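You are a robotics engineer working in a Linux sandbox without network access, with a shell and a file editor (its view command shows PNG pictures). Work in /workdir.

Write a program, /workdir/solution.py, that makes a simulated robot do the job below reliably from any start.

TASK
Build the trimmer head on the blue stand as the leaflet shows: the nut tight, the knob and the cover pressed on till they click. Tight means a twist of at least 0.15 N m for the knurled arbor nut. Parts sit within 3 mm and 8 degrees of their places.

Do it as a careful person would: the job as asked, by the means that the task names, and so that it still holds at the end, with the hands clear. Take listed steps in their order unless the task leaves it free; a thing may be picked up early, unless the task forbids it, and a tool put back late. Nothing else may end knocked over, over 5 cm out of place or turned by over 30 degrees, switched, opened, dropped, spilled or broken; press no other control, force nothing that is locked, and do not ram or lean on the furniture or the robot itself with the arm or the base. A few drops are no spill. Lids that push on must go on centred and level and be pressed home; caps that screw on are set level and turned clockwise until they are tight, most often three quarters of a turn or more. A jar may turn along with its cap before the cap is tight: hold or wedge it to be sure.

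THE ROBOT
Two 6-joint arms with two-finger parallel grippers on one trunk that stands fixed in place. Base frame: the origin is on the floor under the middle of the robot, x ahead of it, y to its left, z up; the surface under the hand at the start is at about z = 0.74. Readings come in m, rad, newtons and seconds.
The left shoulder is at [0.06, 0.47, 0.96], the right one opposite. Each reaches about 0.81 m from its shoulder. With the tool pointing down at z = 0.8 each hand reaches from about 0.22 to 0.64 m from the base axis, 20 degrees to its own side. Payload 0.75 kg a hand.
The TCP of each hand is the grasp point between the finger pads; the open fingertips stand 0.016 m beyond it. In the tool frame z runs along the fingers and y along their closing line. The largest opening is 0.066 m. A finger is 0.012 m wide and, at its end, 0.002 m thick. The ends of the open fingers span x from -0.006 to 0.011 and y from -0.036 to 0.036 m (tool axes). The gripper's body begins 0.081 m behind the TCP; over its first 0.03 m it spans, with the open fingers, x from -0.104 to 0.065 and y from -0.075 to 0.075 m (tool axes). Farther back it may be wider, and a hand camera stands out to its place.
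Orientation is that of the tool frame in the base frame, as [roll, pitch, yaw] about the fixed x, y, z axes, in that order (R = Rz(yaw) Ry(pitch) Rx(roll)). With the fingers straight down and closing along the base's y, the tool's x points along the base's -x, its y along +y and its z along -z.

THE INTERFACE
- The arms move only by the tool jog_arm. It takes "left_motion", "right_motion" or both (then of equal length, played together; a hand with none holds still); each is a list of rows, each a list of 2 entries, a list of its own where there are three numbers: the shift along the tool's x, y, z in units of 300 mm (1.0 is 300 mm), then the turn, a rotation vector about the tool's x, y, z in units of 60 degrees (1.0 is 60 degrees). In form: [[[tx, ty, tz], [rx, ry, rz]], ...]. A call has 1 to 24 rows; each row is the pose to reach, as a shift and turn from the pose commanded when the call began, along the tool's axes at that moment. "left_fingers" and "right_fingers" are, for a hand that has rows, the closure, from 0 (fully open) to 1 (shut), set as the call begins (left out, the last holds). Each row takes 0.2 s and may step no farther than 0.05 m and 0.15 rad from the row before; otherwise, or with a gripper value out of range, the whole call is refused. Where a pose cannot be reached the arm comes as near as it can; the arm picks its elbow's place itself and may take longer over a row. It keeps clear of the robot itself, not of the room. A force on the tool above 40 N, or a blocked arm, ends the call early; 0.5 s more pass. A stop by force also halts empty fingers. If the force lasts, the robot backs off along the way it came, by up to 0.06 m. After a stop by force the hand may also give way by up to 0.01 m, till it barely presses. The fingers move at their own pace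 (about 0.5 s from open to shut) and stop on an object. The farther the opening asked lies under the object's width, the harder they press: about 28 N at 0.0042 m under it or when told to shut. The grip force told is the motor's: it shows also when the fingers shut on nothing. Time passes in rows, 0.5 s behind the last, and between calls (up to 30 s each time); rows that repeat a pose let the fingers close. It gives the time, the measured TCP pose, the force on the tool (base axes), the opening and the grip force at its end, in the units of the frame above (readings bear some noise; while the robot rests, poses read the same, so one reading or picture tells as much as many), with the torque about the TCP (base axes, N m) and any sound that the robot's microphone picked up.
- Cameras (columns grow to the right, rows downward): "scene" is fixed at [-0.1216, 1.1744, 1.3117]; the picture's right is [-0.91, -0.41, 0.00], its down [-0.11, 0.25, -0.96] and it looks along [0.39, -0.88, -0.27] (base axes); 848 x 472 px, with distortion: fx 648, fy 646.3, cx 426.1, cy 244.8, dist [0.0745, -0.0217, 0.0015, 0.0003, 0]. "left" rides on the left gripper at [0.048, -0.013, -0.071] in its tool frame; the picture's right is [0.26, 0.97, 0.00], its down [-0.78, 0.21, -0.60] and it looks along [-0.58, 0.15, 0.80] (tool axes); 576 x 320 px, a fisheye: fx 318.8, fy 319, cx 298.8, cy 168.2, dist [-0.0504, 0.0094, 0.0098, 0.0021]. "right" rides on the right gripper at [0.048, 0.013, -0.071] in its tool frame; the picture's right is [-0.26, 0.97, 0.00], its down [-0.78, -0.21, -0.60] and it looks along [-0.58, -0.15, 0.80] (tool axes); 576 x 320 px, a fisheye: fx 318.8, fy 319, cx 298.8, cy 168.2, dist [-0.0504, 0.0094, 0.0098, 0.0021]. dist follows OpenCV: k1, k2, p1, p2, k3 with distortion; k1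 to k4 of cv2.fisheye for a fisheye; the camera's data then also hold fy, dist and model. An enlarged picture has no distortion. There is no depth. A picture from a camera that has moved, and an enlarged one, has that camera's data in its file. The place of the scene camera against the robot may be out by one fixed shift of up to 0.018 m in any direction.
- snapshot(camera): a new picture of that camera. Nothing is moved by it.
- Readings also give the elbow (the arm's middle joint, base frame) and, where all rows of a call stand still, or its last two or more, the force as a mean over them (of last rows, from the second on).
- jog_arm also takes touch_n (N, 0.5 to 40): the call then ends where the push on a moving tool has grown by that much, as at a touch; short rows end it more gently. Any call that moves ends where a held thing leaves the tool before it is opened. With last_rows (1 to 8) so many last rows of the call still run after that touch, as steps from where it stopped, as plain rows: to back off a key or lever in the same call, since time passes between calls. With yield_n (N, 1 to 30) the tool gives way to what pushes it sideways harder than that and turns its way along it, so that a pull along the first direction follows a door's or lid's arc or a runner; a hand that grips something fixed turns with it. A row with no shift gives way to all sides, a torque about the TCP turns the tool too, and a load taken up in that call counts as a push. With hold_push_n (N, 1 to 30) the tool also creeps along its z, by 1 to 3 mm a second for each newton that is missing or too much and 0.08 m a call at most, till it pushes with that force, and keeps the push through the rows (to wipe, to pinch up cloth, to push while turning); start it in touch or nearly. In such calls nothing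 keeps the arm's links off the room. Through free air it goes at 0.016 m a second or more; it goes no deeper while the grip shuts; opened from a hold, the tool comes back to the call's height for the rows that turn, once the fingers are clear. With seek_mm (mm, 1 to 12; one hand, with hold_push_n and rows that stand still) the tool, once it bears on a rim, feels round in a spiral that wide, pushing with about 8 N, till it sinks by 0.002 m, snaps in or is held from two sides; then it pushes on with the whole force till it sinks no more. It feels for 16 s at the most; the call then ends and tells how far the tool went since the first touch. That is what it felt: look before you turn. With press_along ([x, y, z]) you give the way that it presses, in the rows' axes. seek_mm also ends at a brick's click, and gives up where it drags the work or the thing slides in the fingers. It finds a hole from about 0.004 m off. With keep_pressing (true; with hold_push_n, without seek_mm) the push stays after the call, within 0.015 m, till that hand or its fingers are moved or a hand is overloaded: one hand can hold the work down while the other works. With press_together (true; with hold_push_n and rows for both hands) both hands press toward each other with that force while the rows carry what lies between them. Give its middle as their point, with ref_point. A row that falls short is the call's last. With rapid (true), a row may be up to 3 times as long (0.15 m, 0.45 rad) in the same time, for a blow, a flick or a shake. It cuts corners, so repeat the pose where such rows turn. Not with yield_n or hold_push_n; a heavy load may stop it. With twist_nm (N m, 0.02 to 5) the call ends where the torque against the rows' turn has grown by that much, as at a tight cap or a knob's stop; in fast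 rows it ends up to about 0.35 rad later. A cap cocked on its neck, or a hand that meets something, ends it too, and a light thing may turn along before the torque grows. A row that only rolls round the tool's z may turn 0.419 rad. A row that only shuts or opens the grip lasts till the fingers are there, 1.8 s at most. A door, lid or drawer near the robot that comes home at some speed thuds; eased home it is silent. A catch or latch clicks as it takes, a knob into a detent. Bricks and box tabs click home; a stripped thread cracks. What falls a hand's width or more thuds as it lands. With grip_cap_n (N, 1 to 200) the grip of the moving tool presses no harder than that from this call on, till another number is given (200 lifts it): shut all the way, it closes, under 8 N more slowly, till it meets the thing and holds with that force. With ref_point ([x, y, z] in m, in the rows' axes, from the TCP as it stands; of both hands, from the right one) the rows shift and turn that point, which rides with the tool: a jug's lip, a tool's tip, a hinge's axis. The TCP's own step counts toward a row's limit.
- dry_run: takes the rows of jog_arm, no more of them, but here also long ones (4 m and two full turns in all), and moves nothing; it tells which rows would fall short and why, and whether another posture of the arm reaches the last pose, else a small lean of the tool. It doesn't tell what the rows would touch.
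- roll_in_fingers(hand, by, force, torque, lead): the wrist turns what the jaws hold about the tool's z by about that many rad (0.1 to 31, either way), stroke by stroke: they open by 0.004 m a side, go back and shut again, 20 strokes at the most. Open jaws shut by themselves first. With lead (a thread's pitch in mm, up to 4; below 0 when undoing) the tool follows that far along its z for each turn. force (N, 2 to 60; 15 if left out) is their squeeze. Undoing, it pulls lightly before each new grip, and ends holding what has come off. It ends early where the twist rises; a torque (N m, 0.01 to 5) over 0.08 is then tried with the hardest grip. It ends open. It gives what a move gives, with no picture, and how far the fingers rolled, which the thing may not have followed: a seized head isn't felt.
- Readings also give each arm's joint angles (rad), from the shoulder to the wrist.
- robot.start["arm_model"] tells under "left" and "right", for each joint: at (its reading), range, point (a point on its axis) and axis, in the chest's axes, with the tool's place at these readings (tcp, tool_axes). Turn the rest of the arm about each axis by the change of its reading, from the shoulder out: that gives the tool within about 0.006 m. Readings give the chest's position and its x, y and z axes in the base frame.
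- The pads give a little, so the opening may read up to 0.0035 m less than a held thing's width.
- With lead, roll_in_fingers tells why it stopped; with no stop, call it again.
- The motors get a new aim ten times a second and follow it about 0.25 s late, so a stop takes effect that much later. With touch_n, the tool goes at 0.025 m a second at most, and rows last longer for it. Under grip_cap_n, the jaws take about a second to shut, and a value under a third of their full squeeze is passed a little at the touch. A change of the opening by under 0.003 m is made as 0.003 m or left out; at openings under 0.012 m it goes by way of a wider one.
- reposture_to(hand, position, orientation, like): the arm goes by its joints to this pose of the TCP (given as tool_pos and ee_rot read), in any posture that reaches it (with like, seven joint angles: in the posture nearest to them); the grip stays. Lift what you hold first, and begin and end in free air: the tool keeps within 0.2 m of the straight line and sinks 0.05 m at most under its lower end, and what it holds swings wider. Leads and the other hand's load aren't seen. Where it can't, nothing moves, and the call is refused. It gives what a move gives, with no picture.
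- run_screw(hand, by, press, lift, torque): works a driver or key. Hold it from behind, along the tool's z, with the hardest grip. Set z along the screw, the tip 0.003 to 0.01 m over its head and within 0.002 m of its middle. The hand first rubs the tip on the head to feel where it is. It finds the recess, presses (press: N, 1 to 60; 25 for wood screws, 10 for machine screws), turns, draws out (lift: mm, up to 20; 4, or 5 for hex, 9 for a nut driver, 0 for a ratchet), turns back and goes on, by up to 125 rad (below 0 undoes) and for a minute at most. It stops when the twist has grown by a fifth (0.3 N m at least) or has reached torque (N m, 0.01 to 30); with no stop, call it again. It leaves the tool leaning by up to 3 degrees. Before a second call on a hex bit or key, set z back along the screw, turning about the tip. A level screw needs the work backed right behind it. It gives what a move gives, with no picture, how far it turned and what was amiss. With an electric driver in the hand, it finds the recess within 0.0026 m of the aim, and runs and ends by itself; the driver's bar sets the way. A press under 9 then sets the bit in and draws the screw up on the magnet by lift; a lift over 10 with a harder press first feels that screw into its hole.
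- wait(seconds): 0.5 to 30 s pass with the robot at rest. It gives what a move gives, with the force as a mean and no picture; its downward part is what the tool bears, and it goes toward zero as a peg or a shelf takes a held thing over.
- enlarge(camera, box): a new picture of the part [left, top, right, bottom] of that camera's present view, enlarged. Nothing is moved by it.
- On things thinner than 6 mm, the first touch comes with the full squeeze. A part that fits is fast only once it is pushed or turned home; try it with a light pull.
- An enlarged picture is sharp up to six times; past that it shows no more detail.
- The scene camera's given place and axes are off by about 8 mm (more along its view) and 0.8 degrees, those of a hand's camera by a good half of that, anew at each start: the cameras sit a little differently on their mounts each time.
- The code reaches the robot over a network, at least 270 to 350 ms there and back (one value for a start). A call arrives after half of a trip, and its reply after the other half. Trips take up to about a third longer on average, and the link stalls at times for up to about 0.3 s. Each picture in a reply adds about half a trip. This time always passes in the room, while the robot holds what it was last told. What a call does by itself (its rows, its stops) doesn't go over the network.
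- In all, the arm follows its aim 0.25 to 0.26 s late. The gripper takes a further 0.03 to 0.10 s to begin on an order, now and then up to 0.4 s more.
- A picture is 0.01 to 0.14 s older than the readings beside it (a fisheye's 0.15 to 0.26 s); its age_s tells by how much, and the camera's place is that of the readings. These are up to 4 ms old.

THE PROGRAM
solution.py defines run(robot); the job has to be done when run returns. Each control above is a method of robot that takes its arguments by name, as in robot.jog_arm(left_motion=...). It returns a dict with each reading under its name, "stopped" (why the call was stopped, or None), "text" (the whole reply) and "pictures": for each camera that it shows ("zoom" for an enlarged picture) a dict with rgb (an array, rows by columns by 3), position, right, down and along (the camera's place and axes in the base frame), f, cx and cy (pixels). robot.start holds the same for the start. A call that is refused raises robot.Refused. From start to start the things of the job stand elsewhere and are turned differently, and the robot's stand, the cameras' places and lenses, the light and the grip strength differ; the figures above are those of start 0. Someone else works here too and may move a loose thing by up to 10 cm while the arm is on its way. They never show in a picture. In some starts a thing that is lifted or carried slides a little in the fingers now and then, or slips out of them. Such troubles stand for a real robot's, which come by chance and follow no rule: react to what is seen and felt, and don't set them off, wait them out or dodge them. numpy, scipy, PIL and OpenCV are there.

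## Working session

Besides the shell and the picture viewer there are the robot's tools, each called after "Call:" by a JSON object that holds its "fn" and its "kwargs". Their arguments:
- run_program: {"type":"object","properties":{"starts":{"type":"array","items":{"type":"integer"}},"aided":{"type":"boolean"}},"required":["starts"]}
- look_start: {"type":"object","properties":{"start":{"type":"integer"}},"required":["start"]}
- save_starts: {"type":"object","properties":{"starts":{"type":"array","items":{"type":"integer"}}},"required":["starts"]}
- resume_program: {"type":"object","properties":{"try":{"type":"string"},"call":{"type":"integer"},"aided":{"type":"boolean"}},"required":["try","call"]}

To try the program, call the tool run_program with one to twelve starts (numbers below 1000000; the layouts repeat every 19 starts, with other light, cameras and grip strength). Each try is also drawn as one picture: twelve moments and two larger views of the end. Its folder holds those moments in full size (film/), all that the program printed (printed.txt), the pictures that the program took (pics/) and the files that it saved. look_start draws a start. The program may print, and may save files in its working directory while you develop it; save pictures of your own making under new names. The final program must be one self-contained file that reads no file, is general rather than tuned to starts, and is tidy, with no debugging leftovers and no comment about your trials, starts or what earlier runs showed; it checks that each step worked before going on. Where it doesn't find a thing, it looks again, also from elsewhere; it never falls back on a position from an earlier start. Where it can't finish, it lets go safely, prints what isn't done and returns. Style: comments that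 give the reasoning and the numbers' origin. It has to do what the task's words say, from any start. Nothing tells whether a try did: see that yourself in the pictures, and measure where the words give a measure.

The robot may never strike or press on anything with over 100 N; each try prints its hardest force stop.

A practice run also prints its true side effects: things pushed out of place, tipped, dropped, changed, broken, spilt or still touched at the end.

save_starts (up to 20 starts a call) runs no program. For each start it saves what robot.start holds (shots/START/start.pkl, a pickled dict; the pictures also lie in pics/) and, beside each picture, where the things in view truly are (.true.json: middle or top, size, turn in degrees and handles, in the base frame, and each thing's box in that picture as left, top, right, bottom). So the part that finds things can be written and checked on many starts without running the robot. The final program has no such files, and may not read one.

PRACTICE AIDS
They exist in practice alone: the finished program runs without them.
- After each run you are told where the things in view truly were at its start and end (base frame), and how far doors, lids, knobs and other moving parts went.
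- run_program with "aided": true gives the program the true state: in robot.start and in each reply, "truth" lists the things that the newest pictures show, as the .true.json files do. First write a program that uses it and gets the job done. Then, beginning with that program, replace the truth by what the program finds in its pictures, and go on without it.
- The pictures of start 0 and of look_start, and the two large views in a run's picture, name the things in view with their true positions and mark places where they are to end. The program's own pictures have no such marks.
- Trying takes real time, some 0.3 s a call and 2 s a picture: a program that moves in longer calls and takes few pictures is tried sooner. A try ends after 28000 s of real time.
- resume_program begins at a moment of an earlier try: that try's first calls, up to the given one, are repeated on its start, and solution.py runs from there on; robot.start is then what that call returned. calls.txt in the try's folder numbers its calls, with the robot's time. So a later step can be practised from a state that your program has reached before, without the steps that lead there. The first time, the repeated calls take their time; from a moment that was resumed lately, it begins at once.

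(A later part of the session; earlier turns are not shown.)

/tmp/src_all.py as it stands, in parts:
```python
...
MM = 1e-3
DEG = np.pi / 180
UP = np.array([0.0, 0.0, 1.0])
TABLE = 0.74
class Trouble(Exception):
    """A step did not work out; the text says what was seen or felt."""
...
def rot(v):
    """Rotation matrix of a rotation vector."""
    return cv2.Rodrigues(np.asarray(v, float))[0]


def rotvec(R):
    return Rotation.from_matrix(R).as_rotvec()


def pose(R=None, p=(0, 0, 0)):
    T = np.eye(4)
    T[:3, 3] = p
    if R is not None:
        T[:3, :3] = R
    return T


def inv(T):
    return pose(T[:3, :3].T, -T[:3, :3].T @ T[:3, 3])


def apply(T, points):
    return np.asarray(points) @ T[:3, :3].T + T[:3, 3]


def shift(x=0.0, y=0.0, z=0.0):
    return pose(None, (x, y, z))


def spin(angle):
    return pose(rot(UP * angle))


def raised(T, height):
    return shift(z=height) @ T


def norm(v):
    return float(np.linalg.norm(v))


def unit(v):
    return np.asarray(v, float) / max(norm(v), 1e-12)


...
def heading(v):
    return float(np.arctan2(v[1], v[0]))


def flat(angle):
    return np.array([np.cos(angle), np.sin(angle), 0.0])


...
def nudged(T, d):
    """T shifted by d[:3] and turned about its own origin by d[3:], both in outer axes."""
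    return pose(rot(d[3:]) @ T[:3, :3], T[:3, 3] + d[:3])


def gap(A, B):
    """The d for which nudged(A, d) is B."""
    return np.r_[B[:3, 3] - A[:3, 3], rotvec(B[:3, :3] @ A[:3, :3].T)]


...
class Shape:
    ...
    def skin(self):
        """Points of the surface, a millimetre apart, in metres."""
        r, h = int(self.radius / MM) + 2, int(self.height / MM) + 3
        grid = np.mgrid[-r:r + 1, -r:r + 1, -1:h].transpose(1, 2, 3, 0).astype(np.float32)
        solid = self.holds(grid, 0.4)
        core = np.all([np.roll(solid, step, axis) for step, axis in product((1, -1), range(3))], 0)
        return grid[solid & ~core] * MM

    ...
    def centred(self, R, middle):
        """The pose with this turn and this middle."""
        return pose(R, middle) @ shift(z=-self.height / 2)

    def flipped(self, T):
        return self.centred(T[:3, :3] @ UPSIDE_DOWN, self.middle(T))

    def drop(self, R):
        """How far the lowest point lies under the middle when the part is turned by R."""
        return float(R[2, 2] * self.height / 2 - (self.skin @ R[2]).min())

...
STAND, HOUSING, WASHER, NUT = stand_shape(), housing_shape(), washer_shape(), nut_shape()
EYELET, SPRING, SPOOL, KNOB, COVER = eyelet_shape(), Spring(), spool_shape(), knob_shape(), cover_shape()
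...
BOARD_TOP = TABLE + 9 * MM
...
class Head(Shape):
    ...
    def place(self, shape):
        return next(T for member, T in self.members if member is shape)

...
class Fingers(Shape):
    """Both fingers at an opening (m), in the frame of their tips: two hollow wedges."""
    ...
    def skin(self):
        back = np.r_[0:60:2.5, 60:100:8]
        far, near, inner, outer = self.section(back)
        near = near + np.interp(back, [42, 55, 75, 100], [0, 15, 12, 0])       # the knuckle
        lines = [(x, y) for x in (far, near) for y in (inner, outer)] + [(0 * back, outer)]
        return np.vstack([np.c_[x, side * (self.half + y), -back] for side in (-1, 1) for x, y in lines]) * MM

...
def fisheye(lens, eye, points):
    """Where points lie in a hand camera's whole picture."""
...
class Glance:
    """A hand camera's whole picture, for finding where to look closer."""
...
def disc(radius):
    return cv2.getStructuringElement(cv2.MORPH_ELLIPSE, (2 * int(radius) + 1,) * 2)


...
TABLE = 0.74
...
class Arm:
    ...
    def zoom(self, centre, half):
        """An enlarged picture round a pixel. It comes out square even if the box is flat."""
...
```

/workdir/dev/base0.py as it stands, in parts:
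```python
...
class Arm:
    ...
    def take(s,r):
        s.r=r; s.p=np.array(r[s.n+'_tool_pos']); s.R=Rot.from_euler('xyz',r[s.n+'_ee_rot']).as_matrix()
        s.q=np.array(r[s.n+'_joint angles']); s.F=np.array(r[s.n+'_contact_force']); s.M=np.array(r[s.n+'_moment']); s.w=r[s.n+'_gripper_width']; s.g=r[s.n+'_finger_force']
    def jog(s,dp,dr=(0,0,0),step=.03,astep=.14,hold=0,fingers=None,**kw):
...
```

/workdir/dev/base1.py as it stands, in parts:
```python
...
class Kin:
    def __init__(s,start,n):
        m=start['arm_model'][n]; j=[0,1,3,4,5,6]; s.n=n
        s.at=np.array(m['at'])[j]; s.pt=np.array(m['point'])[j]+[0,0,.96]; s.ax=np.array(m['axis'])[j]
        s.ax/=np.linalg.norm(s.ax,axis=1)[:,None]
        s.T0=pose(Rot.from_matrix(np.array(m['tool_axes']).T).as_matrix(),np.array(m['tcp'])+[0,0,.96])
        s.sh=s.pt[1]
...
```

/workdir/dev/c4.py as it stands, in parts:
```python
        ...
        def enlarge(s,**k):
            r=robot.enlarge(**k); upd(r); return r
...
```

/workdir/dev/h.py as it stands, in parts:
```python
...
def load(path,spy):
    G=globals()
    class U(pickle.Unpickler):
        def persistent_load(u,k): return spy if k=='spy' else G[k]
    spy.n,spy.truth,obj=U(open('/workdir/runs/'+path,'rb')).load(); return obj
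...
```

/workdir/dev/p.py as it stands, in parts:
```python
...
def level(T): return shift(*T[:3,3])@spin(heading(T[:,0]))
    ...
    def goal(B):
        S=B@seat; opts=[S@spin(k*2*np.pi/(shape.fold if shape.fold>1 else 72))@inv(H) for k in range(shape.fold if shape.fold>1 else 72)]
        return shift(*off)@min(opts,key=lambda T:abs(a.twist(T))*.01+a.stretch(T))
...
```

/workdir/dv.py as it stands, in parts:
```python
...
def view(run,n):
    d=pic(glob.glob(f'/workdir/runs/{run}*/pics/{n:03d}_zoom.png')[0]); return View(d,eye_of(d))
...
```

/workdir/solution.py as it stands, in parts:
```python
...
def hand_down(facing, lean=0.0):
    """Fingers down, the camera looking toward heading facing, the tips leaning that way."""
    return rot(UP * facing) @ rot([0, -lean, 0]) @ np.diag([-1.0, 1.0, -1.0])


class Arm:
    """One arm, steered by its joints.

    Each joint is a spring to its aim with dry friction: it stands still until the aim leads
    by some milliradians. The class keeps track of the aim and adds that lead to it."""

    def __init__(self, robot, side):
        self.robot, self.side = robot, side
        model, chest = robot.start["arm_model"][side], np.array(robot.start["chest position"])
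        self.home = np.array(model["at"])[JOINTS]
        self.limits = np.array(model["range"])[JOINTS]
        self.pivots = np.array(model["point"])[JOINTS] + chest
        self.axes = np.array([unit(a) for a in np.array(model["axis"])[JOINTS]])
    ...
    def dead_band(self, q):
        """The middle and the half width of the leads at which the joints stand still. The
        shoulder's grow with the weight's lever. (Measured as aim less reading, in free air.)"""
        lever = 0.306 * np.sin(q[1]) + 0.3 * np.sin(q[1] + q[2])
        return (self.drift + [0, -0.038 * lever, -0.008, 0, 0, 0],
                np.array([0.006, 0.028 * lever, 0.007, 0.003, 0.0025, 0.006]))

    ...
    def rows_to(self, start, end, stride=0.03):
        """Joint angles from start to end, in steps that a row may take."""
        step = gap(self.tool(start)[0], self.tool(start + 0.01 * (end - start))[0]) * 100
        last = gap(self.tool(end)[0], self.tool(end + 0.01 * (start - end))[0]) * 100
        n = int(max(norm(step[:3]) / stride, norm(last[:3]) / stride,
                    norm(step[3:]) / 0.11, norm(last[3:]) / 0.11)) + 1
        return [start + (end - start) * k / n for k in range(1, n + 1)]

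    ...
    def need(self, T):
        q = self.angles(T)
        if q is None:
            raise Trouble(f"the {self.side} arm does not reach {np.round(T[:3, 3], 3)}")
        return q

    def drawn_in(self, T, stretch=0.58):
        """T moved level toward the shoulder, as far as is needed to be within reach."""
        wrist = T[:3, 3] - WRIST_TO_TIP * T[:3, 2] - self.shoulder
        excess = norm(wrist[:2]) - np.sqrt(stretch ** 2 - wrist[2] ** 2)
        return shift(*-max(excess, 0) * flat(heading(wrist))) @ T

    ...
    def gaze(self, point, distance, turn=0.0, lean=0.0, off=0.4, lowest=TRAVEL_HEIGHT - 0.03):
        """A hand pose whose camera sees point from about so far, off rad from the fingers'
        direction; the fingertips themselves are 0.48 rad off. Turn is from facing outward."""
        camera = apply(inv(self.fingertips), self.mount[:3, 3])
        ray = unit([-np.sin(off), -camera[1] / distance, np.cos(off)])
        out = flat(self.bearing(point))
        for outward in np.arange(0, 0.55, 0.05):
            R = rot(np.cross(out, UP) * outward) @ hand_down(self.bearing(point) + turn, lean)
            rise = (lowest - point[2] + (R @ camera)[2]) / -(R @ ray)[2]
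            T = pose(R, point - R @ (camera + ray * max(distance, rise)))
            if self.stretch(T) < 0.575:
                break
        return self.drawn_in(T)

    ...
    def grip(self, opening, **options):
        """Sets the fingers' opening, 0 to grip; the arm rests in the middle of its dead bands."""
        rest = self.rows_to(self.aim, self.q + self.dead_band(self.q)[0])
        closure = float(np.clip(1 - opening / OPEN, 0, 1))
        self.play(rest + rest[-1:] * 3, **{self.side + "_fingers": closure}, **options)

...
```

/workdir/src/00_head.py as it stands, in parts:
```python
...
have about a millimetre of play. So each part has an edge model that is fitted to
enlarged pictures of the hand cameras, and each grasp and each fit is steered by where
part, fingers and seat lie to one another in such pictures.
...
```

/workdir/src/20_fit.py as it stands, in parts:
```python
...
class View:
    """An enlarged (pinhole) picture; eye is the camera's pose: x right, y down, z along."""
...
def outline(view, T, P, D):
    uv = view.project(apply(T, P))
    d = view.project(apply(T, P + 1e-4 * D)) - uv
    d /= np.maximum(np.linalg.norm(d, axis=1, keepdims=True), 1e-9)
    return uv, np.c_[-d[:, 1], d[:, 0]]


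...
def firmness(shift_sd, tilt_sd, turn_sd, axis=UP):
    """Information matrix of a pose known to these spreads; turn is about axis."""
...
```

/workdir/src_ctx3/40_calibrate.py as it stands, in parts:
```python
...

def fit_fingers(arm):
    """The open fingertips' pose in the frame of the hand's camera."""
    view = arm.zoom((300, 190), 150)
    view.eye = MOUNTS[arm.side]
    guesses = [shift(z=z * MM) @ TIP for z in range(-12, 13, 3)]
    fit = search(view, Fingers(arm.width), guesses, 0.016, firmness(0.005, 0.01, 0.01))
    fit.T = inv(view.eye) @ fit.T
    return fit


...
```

```bash
cd /workdir && cat > src/30_arm.py <<'E'

# ------------------------------------------------------------------------------ arms

# From each joint to the next one with the arm straight up, as the robot's arm model has it.
LINKS = np.array([[0, 0, 0], [0.05955, 0, 0.3], [0, 0, 0.3], [0, 0, 0], [0, 0, 0.19975], [0, 0, 0]])
JOINTS = [0, 1, 3, 4, 5, 6]     # the third of the seven readings is a dummy
STIFFNESS = np.array([66, 185, 290, 70, 250, 20])   # N m / rad: force readings against aim less angle
# Where the hand cameras are said to sit on their tools (the mean of their given poses).
MOUNTS = {"left": pose(rot([-0.5438, -0.4190, 1.2641]), [0.0492, -0.0123, -0.0714]),
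          "right": pose(rot([-0.4477, -0.5827, 1.7595]), [0.0467, 0.0123, -0.0718])}
# The middle between the fingertips' ends, in the tool frame. All hand poses below are of this point.
TIP = shift(0.0027, 0.0, 0.0174)
WRIST_TO_TIP = LINKS[4, 2] + TIP[2, 3]
OPEN = 0.066
# Upper arm and forearm add up to 0.606 m; the rest is room for the aim's lead.
STRETCH = 0.592


def hand_down(facing, lean=0.0):
    """Fingers down, the camera looking toward heading facing, the tips leaning that way."""
    return rot(UP * facing) @ rot([0, -lean, 0]) @ np.diag([-1.0, 1.0, -1.0])


def lifted(poses, heights):
    poses = np.array(poses)
    poses[..., 2, 3] += heights
    return poses


class Arm:
    """One arm, steered by its joints.

    Each joint is a spring to its aim with dry friction: it stands still until the aim leads
    by some milliradians. The class keeps track of the aim and adds that lead to it."""

    def __init__(self, robot, side):
        self.robot, self.side = robot, side
        self.mirror = 1 if side == "right" else -1
        self.shoulder = np.array([0.06, -0.47 * self.mirror, 0.96])
        self.axes = np.array([[0, 0, self.mirror], [0, 1, 0]])[[0, 1, 1, 0, 1, 0]]
        self.limits = np.array(robot.start["arm_model"][side]["range"])[JOINTS]
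        self.offsets = np.zeros(6)      # true joint angles less the read ones
        self.mount, self.fingertips = MOUNTS[side], TIP
        self.lens = robot.start["pictures"][side]
        self.drift = np.zeros(6)        # how far the dead bands lie off their usual places
        self.load = self.hold = None    # the part in the hand, and its pose from the fingertips
        self.clicks = 0
        self.read(robot.start)
        self.aim = self.q.copy()

    # --- kinematics

    def tool(self, q, point=(0, 0, 0)):
        """The tool's pose at these joint angles, and the Jacobian of a point of it."""
        T, axes, pivots = shift(*self.shoulder), [], []
        for axis, link, angle in zip(self.axes, LINKS, q):
            axes.append(T[:3, :3] @ axis)
            pivots.append(T[:3, 3])
            T = T @ pose(rot(axis * angle)) @ shift(*link)
        return T, np.vstack([np.cross(axes, apply(T, point) - pivots).T, np.array(axes).T])

    def tips(self, q=None):
        return self.tool((self.q if q is None else q) + self.offsets)[0] @ self.fingertips

    def eye(self, q=None):
        return self.tool((self.q if q is None else q) + self.offsets)[0] @ self.mount

    def jacobian(self, q, point=(0, 0, 0)):
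        return self.tool(q + self.offsets, apply(self.fingertips, point))[1]

    def solve(self, tools):
        """Joint angles for a stack of tool poses, and how far each puts the wrist from the shoulder."""
        wrist = tools[:, :3, 3] - LINKS[4, 2] * tools[:, :3, 2] - self.shoulder
        upper, fore, crank = norm(LINKS[1]), LINKS[2, 2], np.arctan2(LINKS[1, 0], LINKS[1, 2])
        stretch = np.linalg.norm(wrist, axis=1)
        bend = np.arccos(np.clip((stretch ** 2 - upper ** 2 - fore ** 2) / (2 * upper * fore), -1, 1))
        waist = np.arctan2(wrist[:, 1], wrist[:, 0])
        slope = np.arccos(wrist[:, 2] / stretch) - np.arctan2(fore * np.sin(bend), upper + fore * np.cos(bend))
        M = Rotation.from_euler("zy", np.c_[-waist, -slope - bend]).as_matrix() @ tools[:, :3, :3]
        return np.c_[self.mirror * waist, slope - crank, bend + crank,
                     self.mirror * np.arctan2(M[:, 1, 2], M[:, 0, 2]), np.arccos(np.clip(M[:, 2, 2], -1, 1)),
                     self.mirror * np.arctan2(M[:, 2, 1], -M[:, 2, 0])], stretch

    def postures(self, poses):
        """The joint readings that truly put the fingertips at these poses, the stretch, and
        which are possible. A straight wrist is singular, so it is kept bent."""
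        q, stretch = self.solve(poses @ inv(self.fingertips))
        q -= self.offsets
        inside = ((q > self.limits[:, 0] + 0.02) & (q < self.limits[:, 1] - 0.02)).all(1)
        return q, stretch, inside & (q[:, 4] > 0.12) & (q[:, 2] > 0.4) & (stretch < STRETCH + 0.006)

    def strain(self, poses):
        """What it costs to work at these poses: the arm's tremor grows toward full stretch,
        and the wrist steers badly when it is nearly straight or rolled far."""
        q, stretch, possible = self.postures(poses)
        possible &= (stretch < STRETCH) & (q[:, 4] > 0.3) & (np.abs(q[:, 3]) < 1.9) & (np.abs(q[:, 5]) < 2.9)
        cost = ((np.maximum(stretch - 0.54, 0) / 0.04) ** 2 + (np.maximum(0.6 - q[:, 4], 0) / 0.3) ** 2
                + 0.1 * q[:, 3] ** 2 + 0.04 * q[:, 5] ** 2)
        return np.where(possible, cost, np.inf)

    def need(self, T):
        q, _, possible = self.postures(T[None])
        if not possible[0]:
            raise Trouble(f"the {self.side} arm does not reach {np.round(T[:3, 3], 3)}")
        return q[0]

    def distance(self, points):
        return np.linalg.norm((points - self.shoulder)[..., :2], axis=-1)

    def bearing(self, point):
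        return heading(point - self.shoulder)

    def drawn_in(self, T, stretch=STRETCH):
        """T moved level toward the shoulder, as far as is needed to be within reach."""
        wrist = apply(T @ inv(self.fingertips), -LINKS[4]) - self.shoulder
        excess = norm(wrist[:2]) - np.sqrt(stretch ** 2 - wrist[2] ** 2)
        return shift(*-max(excess, 0) * flat(heading(wrist))) @ T

    def steered(self, q, point, goal):
        """q with the wrist turned so that a point of the hand is plumb over goal. Shoulder and
        elbow jump by millimetres when they are reversed, the wrist does not."""
        q = q.copy()
        for _ in range(2):
            miss = (goal - apply(self.tips(q), point))[:2]
            q[3:5] += np.linalg.solve(self.jacobian(q, point)[:2, 3:5], miss)
        return q

    # --- readings and commands

    def read(self, reply):
        name = self.side + "_"
        T = pose(Rotation.from_euler("xyz", reply[name + "ee_rot"]).as_matrix(), reply[name + "tool_pos"])
        # The tool's pose is read ten times finer than the joint angles are.
        coarse, fine = np.array(reply[name + "joint angles"])[JOINTS], self.solve(T[None])[0][0]
        self.q = fine if np.abs(fine - coarse).max() < 0.03 else coarse
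        self.force = np.array(reply[name + "contact_force"])
        self.moment = np.array(reply[name + "moment"])
        self.width = reply[name + "gripper_width"]
        self.listen(reply)

    def listen(self, reply):
        heard = [line for line in reply["text"].splitlines() if line.startswith("heard")]
        self.clicks += any("snap" in line or "click" in line for line in heard)
        return reply

    def dead_band(self, q):
        """The middle and the half width of the leads at which the joints stand still. The
        shoulder's grow with the weight's lever. (Measured as aim less reading, in free air.)"""
        lever = 0.306 * np.sin(q[1]) + 0.3 * np.sin(q[1] + q[2])
        return (self.drift + [0, -0.038 * lever, -0.008, 0, 0, 0],
                np.array([0.006, 0.028 * lever, 0.007, 0.003, 0.0025, 0.006]))

    def lead_for(self, force):
        """The lead with which the joints make the fingertips press with this force. A lead
        straight down would also shove sideways as hard, since the joints differ in stiffness."""
        return self.jacobian(self.q)[:3].T @ force / STIFFNESS

    def play(self, aims, **options):
        """Sends joint aims, one a row. Tells whether they ran to their end without the asked stop."""
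        for first in range(0, len(aims), 24):
            base, rows = inv(self.tool(self.aim)[0]), []
            for aim in aims[first:first + 24]:
                D = base @ self.tool(aim)[0]
                rows.append([list(D[:3, 3] / 0.3), list(rotvec(D[:3, :3]) / (np.pi / 3))])
            reply = self.robot.jog_arm(**{self.side + "_motion": rows}, **options)
            self.read(reply)
            self.aim = np.array(self.q if reply["stopped"] else aim)
            if self.load and (self.width < 1.5 * MM or "left the tool" in (reply["stopped"] or "")):
                part, self.load = self.load, None
                part.lose(self.tips() @ self.hold)
                raise Trouble(f"the {part.shape.name} slipped out of the fingers")
            if reply["stopped"]:
                if "twist_nm" in options and "twist" in reply["stopped"]:
                    return False
                raise Trouble(reply["stopped"])
        return True

    def rows_to(self, start, end, stride=0.04):
        """Joint angles from start to end, in steps that a row may take."""
        rates = np.array([self.tool(start + share * (end - start))[1] @ (end - start) for share in (0, 0.5, 1)])
        n = int(np.linalg.norm(rates.reshape(3, 2, 3) / [[stride], [0.125]], axis=2).max()) + 1
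        return [start + (end - start) * k / n for k in range(1, n + 1)]

    def follow(self, poses, stride):
        """Takes the fingertips through these poses in straight lines, each joint with its lead."""
        end, line = self.need(poses[-1]), []
        for a, b in zip([self.tips()] + poses, poses):
            way = gap(a, b)
            n = int(max(norm(way[:3]) / stride, norm(way[3:]) / 0.13)) + 1
            line += [self.drawn_in(nudged(a, way * k / n)) for k in range(1, n + 1)]
        path, _, possible = self.postures(np.array(line))
        start, aims, before, way = self.q, [self.aim], self.q, np.zeros(6)
        for q in [*path[:-1][possible[:-1]], end]:
            way = np.where(np.abs(q - before) > 1e-5, np.sign(q - before), way)
            middle, half = self.dead_band(q)
            aims += self.rows_to(aims[-1], q + middle + way * half)
            before = q
        self.play(aims[1:])
        # A joint that slid ends at its dead band's edge; this keeps track of where the band lies.
        lead = self.aim - self.q - middle
        expected = np.where((self.q - start) * way > 0.002, way * half, np.clip(lead, -half, half))
        self.drift += np.clip(lead - expected, -0.008, 0.008) * [0.5, 0.5, 0.5, 0.2, 0.25, 0.3]

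    def line_to(self, T):
        self.follow([T], 0.008)

    def rise(self, height):
        self.line_to(self.drawn_in(raised(self.tips(), height)))

    def travel(self, T, terrain):
        """Up as far as the things on the way make it necessary, across, and down to T."""
        start, end = [self.need(self.drawn_in(raised(at, 0.015))) for at in (self.tips(), T)]
        poses = np.array([self.tips(q) for q in [start] + self.rows_to(start, end, 0.025)])
        points = np.vstack([Fingers(self.width).skin, HAND_BODY])
        if self.load:
            points = np.vstack([points, apply(self.hold, self.load.shape.skin[::7])])
        z = poses[:, 2, 3] + np.maximum(0.018 - terrain.room(poses, points, terrain.wide), 0)
        z = np.minimum(np.maximum.accumulate(z), np.maximum.accumulate(z[::-1])[::-1])
        z = np.max([z, np.r_[z[1:], 0], np.r_[0, z[:-1]]], 0)
        self.follow([self.drawn_in(at) for at in lifted(poses, z - poses[:, 2, 3])] + [raised(T, 0.01), T], 0.03)

    def parked(self):
        return pose(hand_down(0), self.shoulder + [0.25, 0, 0.07])

    def start_up(self):
        """Goes to the parking pose by an absolute command, which makes the aim known."""
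        q = self.need(self.parked())
        self.aim = q + self.dead_band(q)[0]
        T = self.tool(self.aim)[0]
        self.read(self.robot.reposture_to(
            hand=self.side, position=list(T[:3, 3]), like=list(np.insert(self.aim, 2, 0)),
            orientation=list(Rotation.from_matrix(T[:3, :3]).as_euler("xyz"))))
        self.grip(OPEN)

    def grip(self, opening):
        """Sets the fingers' opening, 0 to grip; the arm rests in the middle of its dead bands."""
        if opening == 0 or abs(min(opening, OPEN) - self.width) > 1.5 * MM:
            rest = self.rows_to(self.aim, self.q + self.dead_band(self.q)[0])
            self.play(rest + rest[-1:] * 3, **{self.side + "_fingers": float(np.clip(1 - opening / OPEN, 0, 1))})

    # --- moves in touch

    def sink(self, T, point, depth, sway, turns):
        """One step down, a point of the hand kept plumb over where T has it. The wrist circles
        meanwhile: at rest the friction is so high that no chamfer would guide the part."""
        q = self.need(raised(self.tips(), -depth))
        q[0] = self.q[0]
        q[5] += gap(self.tips(q), T)[3:] @ self.jacobian(q)[3:, 5]
        q = self.steered(q, point, apply(T, point))
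        middle, half = self.dead_band(q)
        end = q + middle + half * np.clip((q - self.q) / 0.002, -1, 1) * [0, 1, 1, 0, 0, 1]
        n, aims = 6 * turns + 2, []
        for k in range(1, n + 1):
            swerve = sway / WRIST_TO_TIP * min(1, 1.3 * np.sin(np.pi * k / n)) * flat(k * np.pi / 3)
            aims.append(self.aim + (end - self.aim) * min(1, k / 4) + np.r_[0, 0, 0, swerve])
        self.play(aims)

    def lower(self, T, point=(0, 0, 0), floor=0.0, patience=0, entry=0.0):
        """Lowers the hand toward T till it is floor above it or bears on something, and gives
        its height over T. A step of 2.8 mm that is held up pushes with about 4 N, too little
        to turn a part in the pads. With patience, it then feels round in wider circles."""
        def height():
            return apply(self.tips(), point)[2] - apply(T, point)[2]

        stuck = False
        sway = 1.2 * MM
        for _ in range(40):
            before = height()
            if before < floor + 0.8 * MM:
                break
            step = min(5 * MM if 9 * MM < before < entry - 6 * MM else 2.8 * MM, before - floor + 0.3 * MM)
            self.sink(T, point, step, sway, 3 if stuck else 1)
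            stuck = before - height() < 0.3 * step
            patience -= stuck
            if stuck and (patience < 0 or height() < 1.8 * MM):
                break
            sway = min(sway + MM, 4 * MM) if stuck else 1.2 * MM
        return height()

    def press(self):
        """Presses down ever harder, up to just under the robot's stop at 40 N, till it clicks."""
        clicks, aside = self.clicks, np.zeros(3)
        for newtons in 9, 15, 21, 26, 30, 33, 35:
            aim = self.q + self.dead_band(self.q)[0] + self.lead_for(aside - newtons * UP)
            self.play(self.rows_to(self.aim, aim, 0.004) + [aim])
            aside[:2] += 0.4 * self.force[:2]
            if self.clicks > clicks or norm(self.force) > 34:
                break
        self.play(self.rows_to(self.aim, self.q + self.dead_band(self.q)[0], 0.01))

    def drag(self, way):
        """Moves the fingertips level by way against friction. Each step adds to the push what
        the last one fell short, and to the leads what the hand strayed from the line."""
        start, along, push, lead = self.tips(), unit(way), 0.0, np.zeros(6)
        done = wanted = 0.0
        for _ in range(int(norm(way) / 0.01) + 8):
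            push = np.clip(push + 400 * (wanted - done), 0, 24)
            lead += 0.6 * (self.need(shift(*along * done) @ start) - self.q)
            wanted = min(done + 0.012, norm(way))
            q = self.need(shift(*along * wanted) @ start)
            self.play(self.rows_to(self.aim, q + self.dead_band(q)[0] + lead + self.lead_for(push * along), 0.006))
            done = (self.tips() - start)[:3, 3] @ along
            if done > norm(way) - 0.003:
                break
        self.play(self.rows_to(self.aim, self.q + self.dead_band(self.q)[0], 0.01))

    def roll(self, angle, axis, depth=0.0, **options):
        """Rolls the hand to this angle (clockwise from above) and lowers it by the shoulder.
        The fingertips lie 3 mm off the last joint's axis, so the wrist keeps them over axis."""
        turn = self.mirror * angle - self.q[5]
        way = np.array([0, -depth / self.jacobian(self.q)[2, 1], 0, 0, 0, turn])
        middle, half = self.dead_band(self.q)
        lead = middle + half * np.sign(way)
        n = max(int(abs(turn) / 0.4) + 1, 4)
        aims = [self.steered(self.q + way * k / n, (0, 0, 0), axis) + lead for k in range(1, n + 1)]
        return self.play(aims + aims[-1:], rapid=True, **options)

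    # --- the hand's camera

    def gaze(self, point, distance, turn=0.0, lean=0.0, off=0.47, lowest=TABLE + 0.13):
        """A hand pose whose camera sees point from about so far, off rad from the fingers'
        direction: 0.47 is between the fingertips. Turn is from facing outward."""
        camera = apply(inv(self.fingertips), self.mount[:3, 3])
        ray = unit([-np.tan(off), camera[1] / camera[2], 1])
        for outward in np.arange(0, 0.55, 0.05):
            R = rot(np.cross(flat(self.bearing(point)), UP) * outward) @ hand_down(self.bearing(point) + turn, lean)
            high_enough = (lowest - point[2] + (R @ camera)[2]) / -(R @ ray)[2]
            T = pose(R, point - R @ (camera + ray * max(distance, high_enough)))
            if self.postures(T[None])[1][0] < 0.575:
                break
        return self.drawn_in(T, 0.58)

    def screens(self):
        """What the hand puts in its own camera's way."""
        held = [(self.load.shape, self.tips() @ self.hold)] if self.load else []
        return [(Fingers(self.width), self.tips())] + held

    def glance(self):
        picture = self.listen(self.robot.snapshot(camera=self.side))["pictures"][self.side]
        return Glance(picture, self.eye(), self.screens())

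    def look(self, point, radius):
        """An enlarged picture of what lies within radius of a point, as far as it is in view."""
        size = np.array(self.lens["rgb"].shape[1::-1])
        half = self.lens["f"] * np.arctan2(radius, norm(point - self.eye()[:3, 3]))
        half = int(np.clip(half, 48, size[1] // 2))     # under 48 px it gets no sharper
        x, y = np.clip(fisheye(self.lens, self.eye(), point), half, size - half).astype(int).tolist()
        reply = self.robot.enlarge(camera=self.side, box=[x - half, y - half, x + half, y + half])
        return View(self.listen(reply)["pictures"]["zoom"], self.eye())

E
python3 - <<'E'
p='/workdir/src/40_calibrate.py'; s=open(p).read()
s=s.replace("view = arm.zoom((300, 190), 150)","view = arm.look(apply(arm.tips(), [0, 0, -0.028]), 0.039)")
s=s.replace("firmness(0.005, 0.01, 0.01))","(0.005, 0.01))")
open(p,'w').write(s.rstrip()+'\n\n')
E
cat > src/50_terrain.py <<'E'

# ------------------------------------------------------------------------ free space

def hand_body():
    """Points on the gripper's body, its camera and the wrist, from the fingertips. The first
    two blocks are the body's given bounds."""
    blocks = [(-107, 62, 75, 98), (-107, 62, 75, 130), (30, 62, 30, 80), (-45, 45, 45, 217)]
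    return MM * np.array([(x, y, -back) for far, near, side, back in blocks
                          for x in np.linspace(far, near, (near - far) // 20 + 2)
                          for y in np.linspace(-side, side, side // 10 + 2)])


HAND_BODY = hand_body()


class Terrain:
    """A map, in cells of 1 mm, of the heights that the hand has to stay above.

    The hand comes and goes plumb, so what is clear at the bottom is clear all the way."""

    CORNER, SIZE = np.array([0.0, -0.85]), (950, 1700)

    def __init__(self, things, outline, ground=TABLE):
        z = np.full(self.SIZE, ground, np.float32)
        for shape, T in things:
            points = apply(T, shape.skin)
            np.maximum.at(z, self.cells(points), points[:, 2].astype(np.float32))
        self.outline = outline
        if outline is not None:
            # The leaflet (0.27 m high, leaning back by 20 degrees) and the baskets stand at least
            # 25 mm beyond the work's outline, never on the robot's side of it.
            beyond = self.distances(np.vstack([outline, [(0, -0.7, 0), (0, 0.7, 0)]]))
            z = np.maximum(z, TABLE + np.clip((beyond - 0.025) / 0.35, 0, 0.27))
        z[:195] = np.maximum(z[:195], 0.84)     # the robot's own platform
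        self.tight, self.roomy, self.wide = (cv2.dilate(z, disc(margin)) for margin in (1, 5, 15))

    def cells(self, points):
        cells = ((points[..., :2] - self.CORNER) / MM + 0.5).astype(np.int32)
        return tuple(np.clip(cells[..., k], 0, self.SIZE[k] - 1) for k in range(2))

    def distances(self, points):
        """A map of the distance to the points' convex hull."""
        outside = np.ones(self.SIZE, np.uint8)
        cv2.fillConvexPoly(outside, cv2.convexHull(np.column_stack(self.cells(points)[::-1])), 0)
        return cv2.distanceTransform(outside, cv2.DIST_L2, 5) * np.float32(MM)

    def room(self, poses, points, heights):
        """At each pose, the least height of these points of the hand over a map."""
        rooms = []
        for first in range(0, len(poses), 500):
            T = poses[first:first + 500]
            P = points @ T[:, :3, :3].transpose(0, 2, 1) + T[:, None, :3, 3]
            rooms.append((P[..., 2] - heights[self.cells(P)]).min(1))
        return np.concatenate(rooms + [[]])

    def cost(self, poses, opening):
        """Infinite where the hand would touch something, 1 where a finger comes within 5 mm."""
        fingers = Fingers(opening).skin
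        cost = np.where(self.room(poses, HAND_BODY, self.roomy) < 2 * MM, np.inf, 0)
        for heights, worse in (self.roomy, 1), (self.tight, np.inf):
            test = np.flatnonzero(cost == (worse > 1))
            cost[test[self.room(poses[test], fingers, heights) < 0]] = worse
        return cost

    def spots(self, radius, arms):
        """Level free places for a part, those that both arms reach best first."""
        points = np.mgrid[0.24:0.8:0.01, -0.6:0.6:0.01, 0:1].reshape(3, -1).T
        # The table is sure to go on for 0.1 m round the work's outline.
        points = points[self.distances(self.outline)[self.cells(points)] < 0.05]
        round_it = np.array([share * (radius + 0.01) * flat(a) for share in np.linspace(0, 1, 6)
                             for a in np.arange(0, 2 * np.pi, 0.2)])
        heights = self.roomy[self.cells(points[:, None] + round_it)]
        points[:, 2] = heights[:, 0]
        points = points[(np.ptp(heights, axis=1) < MM) & (points[:, 2] < BOARD_TOP + MM)]
        spots = []
        for point in points[np.argsort(np.max([arm.distance(points) for arm in arms], 0))]:
            if all(norm(point - other) > 0.03 + 0.002 * len(spots) for other in spots):
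                spots.append(point)
        return spots[:18]

E
cat > src/60_plan.py <<'E'

# -------------------------------------------------------------------------- planning

# How a part is held and seated (mm).
#   grip: height of the point that the fingers aim at; depths: how far their tips may pass it,
#   best first; width: of the part there; on, z: the part that the seat is reckoned from, and
#   the height on it; entry: the height over the seat where the part starts to engage; short:
#   the height from which it slides home by itself.
Handling = namedtuple("Handling", "grip depths width on z entry short")
HANDLING = {
    HOUSING: Handling(37, (10, 5), 4, STAND, 30, 21.5, 0),
    WASHER: Handling(1.5, (6, 3.5, 1.2), 31.8, STAND, 35, 16.5, 10),
    NUT: Handling(8, (5, 2), 20.3, STAND, 47, 4.5, 0),      # on the start of the thread
    EYELET: Handling(10, (3, 0), 10, HOUSING, 12.9, 29.1, 9),
    SPRING: Handling(14, (4, -1), 26.6, STAND, 38, 16, 4),
    SPOOL: Handling(33, (5,), 37.7, STAND, 42, 30, 0),
    KNOB: Handling(11, (5,), 39.5, SPOOL, 42, 8, 0),
    COVER: Handling(19, (4.5,), 52.7, HOUSING, 35, 31, 0),
}
SLOT = 45.3 * MM        # from the housing's axis to the middle of a seated eyelet
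RELEASE = 8 * MM        # the fingers let go by this much at a seat, where there is little room
REGRIP = 4.0            # the cost of putting a part down and taking it anew
TURNS = np.array([spin(k * np.pi / 12) for k in range(24)])

Grasp = namedtuple("Grasp", "G width opening cost")     # G: the fingertips' pose in the part's frame


def grasps_of(shape):
    """The ways to hold a part. A round part's all close along its y; its turns supply the rest."""
    how = HANDLING[shape]
    sides = [(0, np.zeros(3), how.width)]
    if shape is HOUSING:        # by its wall, away from the slots
        sides = [(a + np.pi / 2, 45.8 * flat(a), how.width) for a in np.r_[36:145:18, 216:325:18] * DEG]
    elif shape is EYELET:       # by its faces, or across its flanges
        sides.append((np.pi / 2, np.zeros(3), how.width))
        sides[0] = (0, np.zeros(3), 18)
    leans = [-50, -45, -40, -30, -20, -10, 0, 10, 20, 30, 40, 45, 50]
    leans = sorted({(lean + 90 * k) % 360 for lean in leans for k in [0, 2, 1, 3][:len(shape.rests)]})
    grasps = []
    for (facing, point, width), about, lean, depth in product(sides, (0, np.pi), leans, how.depths):
        G = pose(hand_down(facing + about, lean * DEG), (point + how.grip * UP) * MM) @ shift(z=depth * MM)
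        play = 20 if shape is HOUSING else 14
        grasps.append(Grasp(G, width * MM, min((width + play) * MM, OPEN), 0.6 * how.depths.index(depth)))
    return grasps


def turned_level(T, direction=UP):
    """A round part's pose, turned about its own axis till its y is square to direction."""
    return T @ spin(heading(T[:3, :3].T @ direction))


class Plan:
    """The cheapest way of a part to one of its seats, or with no seats, to a free spot.

    A part that lies on its side, or that the nearer arm cannot seat, is put down on the way
    and gripped anew. That is a shortest path through places and grasps, found by iteration."""

    def __init__(self, arms, shape, terrain, seats):
        self.arms, self.shape, self.terrain = arms, shape, terrain
        self.grasps = grasps_of(shape)
        seats = list(seats) + [shape.flipped(seat) for seat in seats if shape.either_end]
        self.places = np.array([seat @ TURNS if shape.round else seat for seat in seats]).reshape(-1, 4, 4)
        self.seats = len(self.places)
        self.costs = self.table(self.places, self.grasps, True)
        self.to_go = np.zeros(self.seats)       # the cost from each place on

    def table(self, places, grasps, seating, arms=None):
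        """The cost of each arm's holding the part by each grasp at each place."""
        arms = arms or self.arms
        poses = places[:, None] @ np.array([grasp.G for grasp in grasps])
        openings = np.array([grasp.width + RELEASE if seating else grasp.opening for grasp in grasps])
        openings = np.broadcast_to(openings, poses.shape[:2])
        lean, roll = np.arccos(np.clip(-poses[..., 2, 2], -1, 1)), np.abs(poses[..., 2, 1])
        cost = np.full(poses.shape[:2] + (len(arms),), np.inf)
        # The hand comes down plumb, so the line on which the fingers close has to be nearly level.
        fair = (lean < 62 * DEG) & (roll < 0.35)
        if fair.any():
            above = (HANDLING[self.shape].entry + 10) * MM if seating else 0.02
            for k, arm in enumerate(arms):
                strain = np.maximum(arm.strain(poses[fair]), arm.strain(lifted(poses[fair], above)))
                cost[fair, k] = (strain + 0.7 * lean[fair] ** 2) * (4 if seating else 1) + 4 * roll[fair]
        if seating:
            poses = lifted(poses, HANDLING[self.shape].short * MM)
        for opening in np.unique(openings):
            test = np.isfinite(cost).any(2) & (openings == opening)
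            cost[test] += self.terrain.cost(poses[test], opening)[:, None]
        return cost

    def add_spots(self, upright_only):
        rests = self.shape.rests[:1 + self.shape.either_end] if upright_only else self.shape.rests
        spots = self.terrain.spots(max(self.shape.radius, 0.02), self.arms)
        places = np.array([self.shape.centred(turn[:3, :3] @ R, spot + self.shape.drop(R) * UP)
                           for spot in spots for R in rests for turn in TURNS]).reshape(-1, 4, 4)
        costs = self.table(places, self.grasps, False)
        self.places, self.costs = np.concatenate([self.places, places]), np.concatenate([self.costs, costs])
        self.to_go = np.r_[self.to_go, np.full(len(places), np.inf)]
        if not self.seats:
            self.to_go = np.where(places[:, 2, 2] > 0.9, 0, REGRIP)
            return
        on_end = self.shape.round & (np.abs(places[:, 2, 2]) > 0.9)
        for _ in range(4):
            to_go = REGRIP + (costs + self.once_held()).min((1, 2))
            any_turn = to_go.reshape(-1, len(TURNS)).min(1).repeat(len(TURNS))
            self.to_go[self.seats:] = np.where(on_end, any_turn, to_go)

    def once_held(self):
        """The cost from each arm's holding the part by each grasp on."""
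        onward = (self.costs + self.to_go[:, None, None]).min(0, initial=np.inf)
        return onward + [[grasp.cost] for grasp in self.grasps]

    def pick(self, T):
        """The arm, the grasp and the hand's pose with which to take the part that lies at T."""
        starts = turned_level(T) @ TURNS if self.shape.round else T[None]
        narrow = [grasp._replace(opening=grasp.width + 7 * MM) for grasp in self.grasps]
        here = np.array([self.table(starts, self.grasps, False), 1 + self.table(starts, narrow, False)])
        if not (here + self.once_held()).min() < here.min() + REGRIP + 1 and len(self.places) == self.seats:
            self.add_spots(upright_only=T[2, 2] > 0.8)
        total = here + self.once_held()
        if np.isinf(total.min()):
            raise Trouble(f"there is no way to take the {self.shape.name} from where it lies")
        kind, start, index, arm = np.unravel_index(total.argmin(), total.shape)
        grasp = (self.grasps, narrow)[kind][index]
        return self.arms[arm], grasp, starts[start] @ grasp.G

    def put(self, arm, grasp, may_seat):
        """The hand's pose at the best place for what it holds, and whether that is a seat."""
        hold = arm.hold
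        if self.shape.round:
            hold = turned_level(hold, np.cross([0, 1, 0], hold[:3, 2]))
        grasps = [grasp._replace(G=inv(hold))]
        total = self.table(self.places[:self.seats], grasps, True, [arm]).ravel() + (0 if may_seat else np.inf)
        if np.isinf(total).all() and len(self.places) == self.seats:
            self.add_spots(upright_only=False)
        total = np.r_[total, self.table(self.places[self.seats:], grasps, False, [arm]).ravel()]
        total += np.minimum(self.to_go, 10 * REGRIP)
        if np.isinf(total).all():
            raise Trouble(f"there is no place to put the {self.shape.name}")
        return self.places[total.argmin()] @ inv(hold), total.argmin() < self.seats

E
```

```text
(no output)
```

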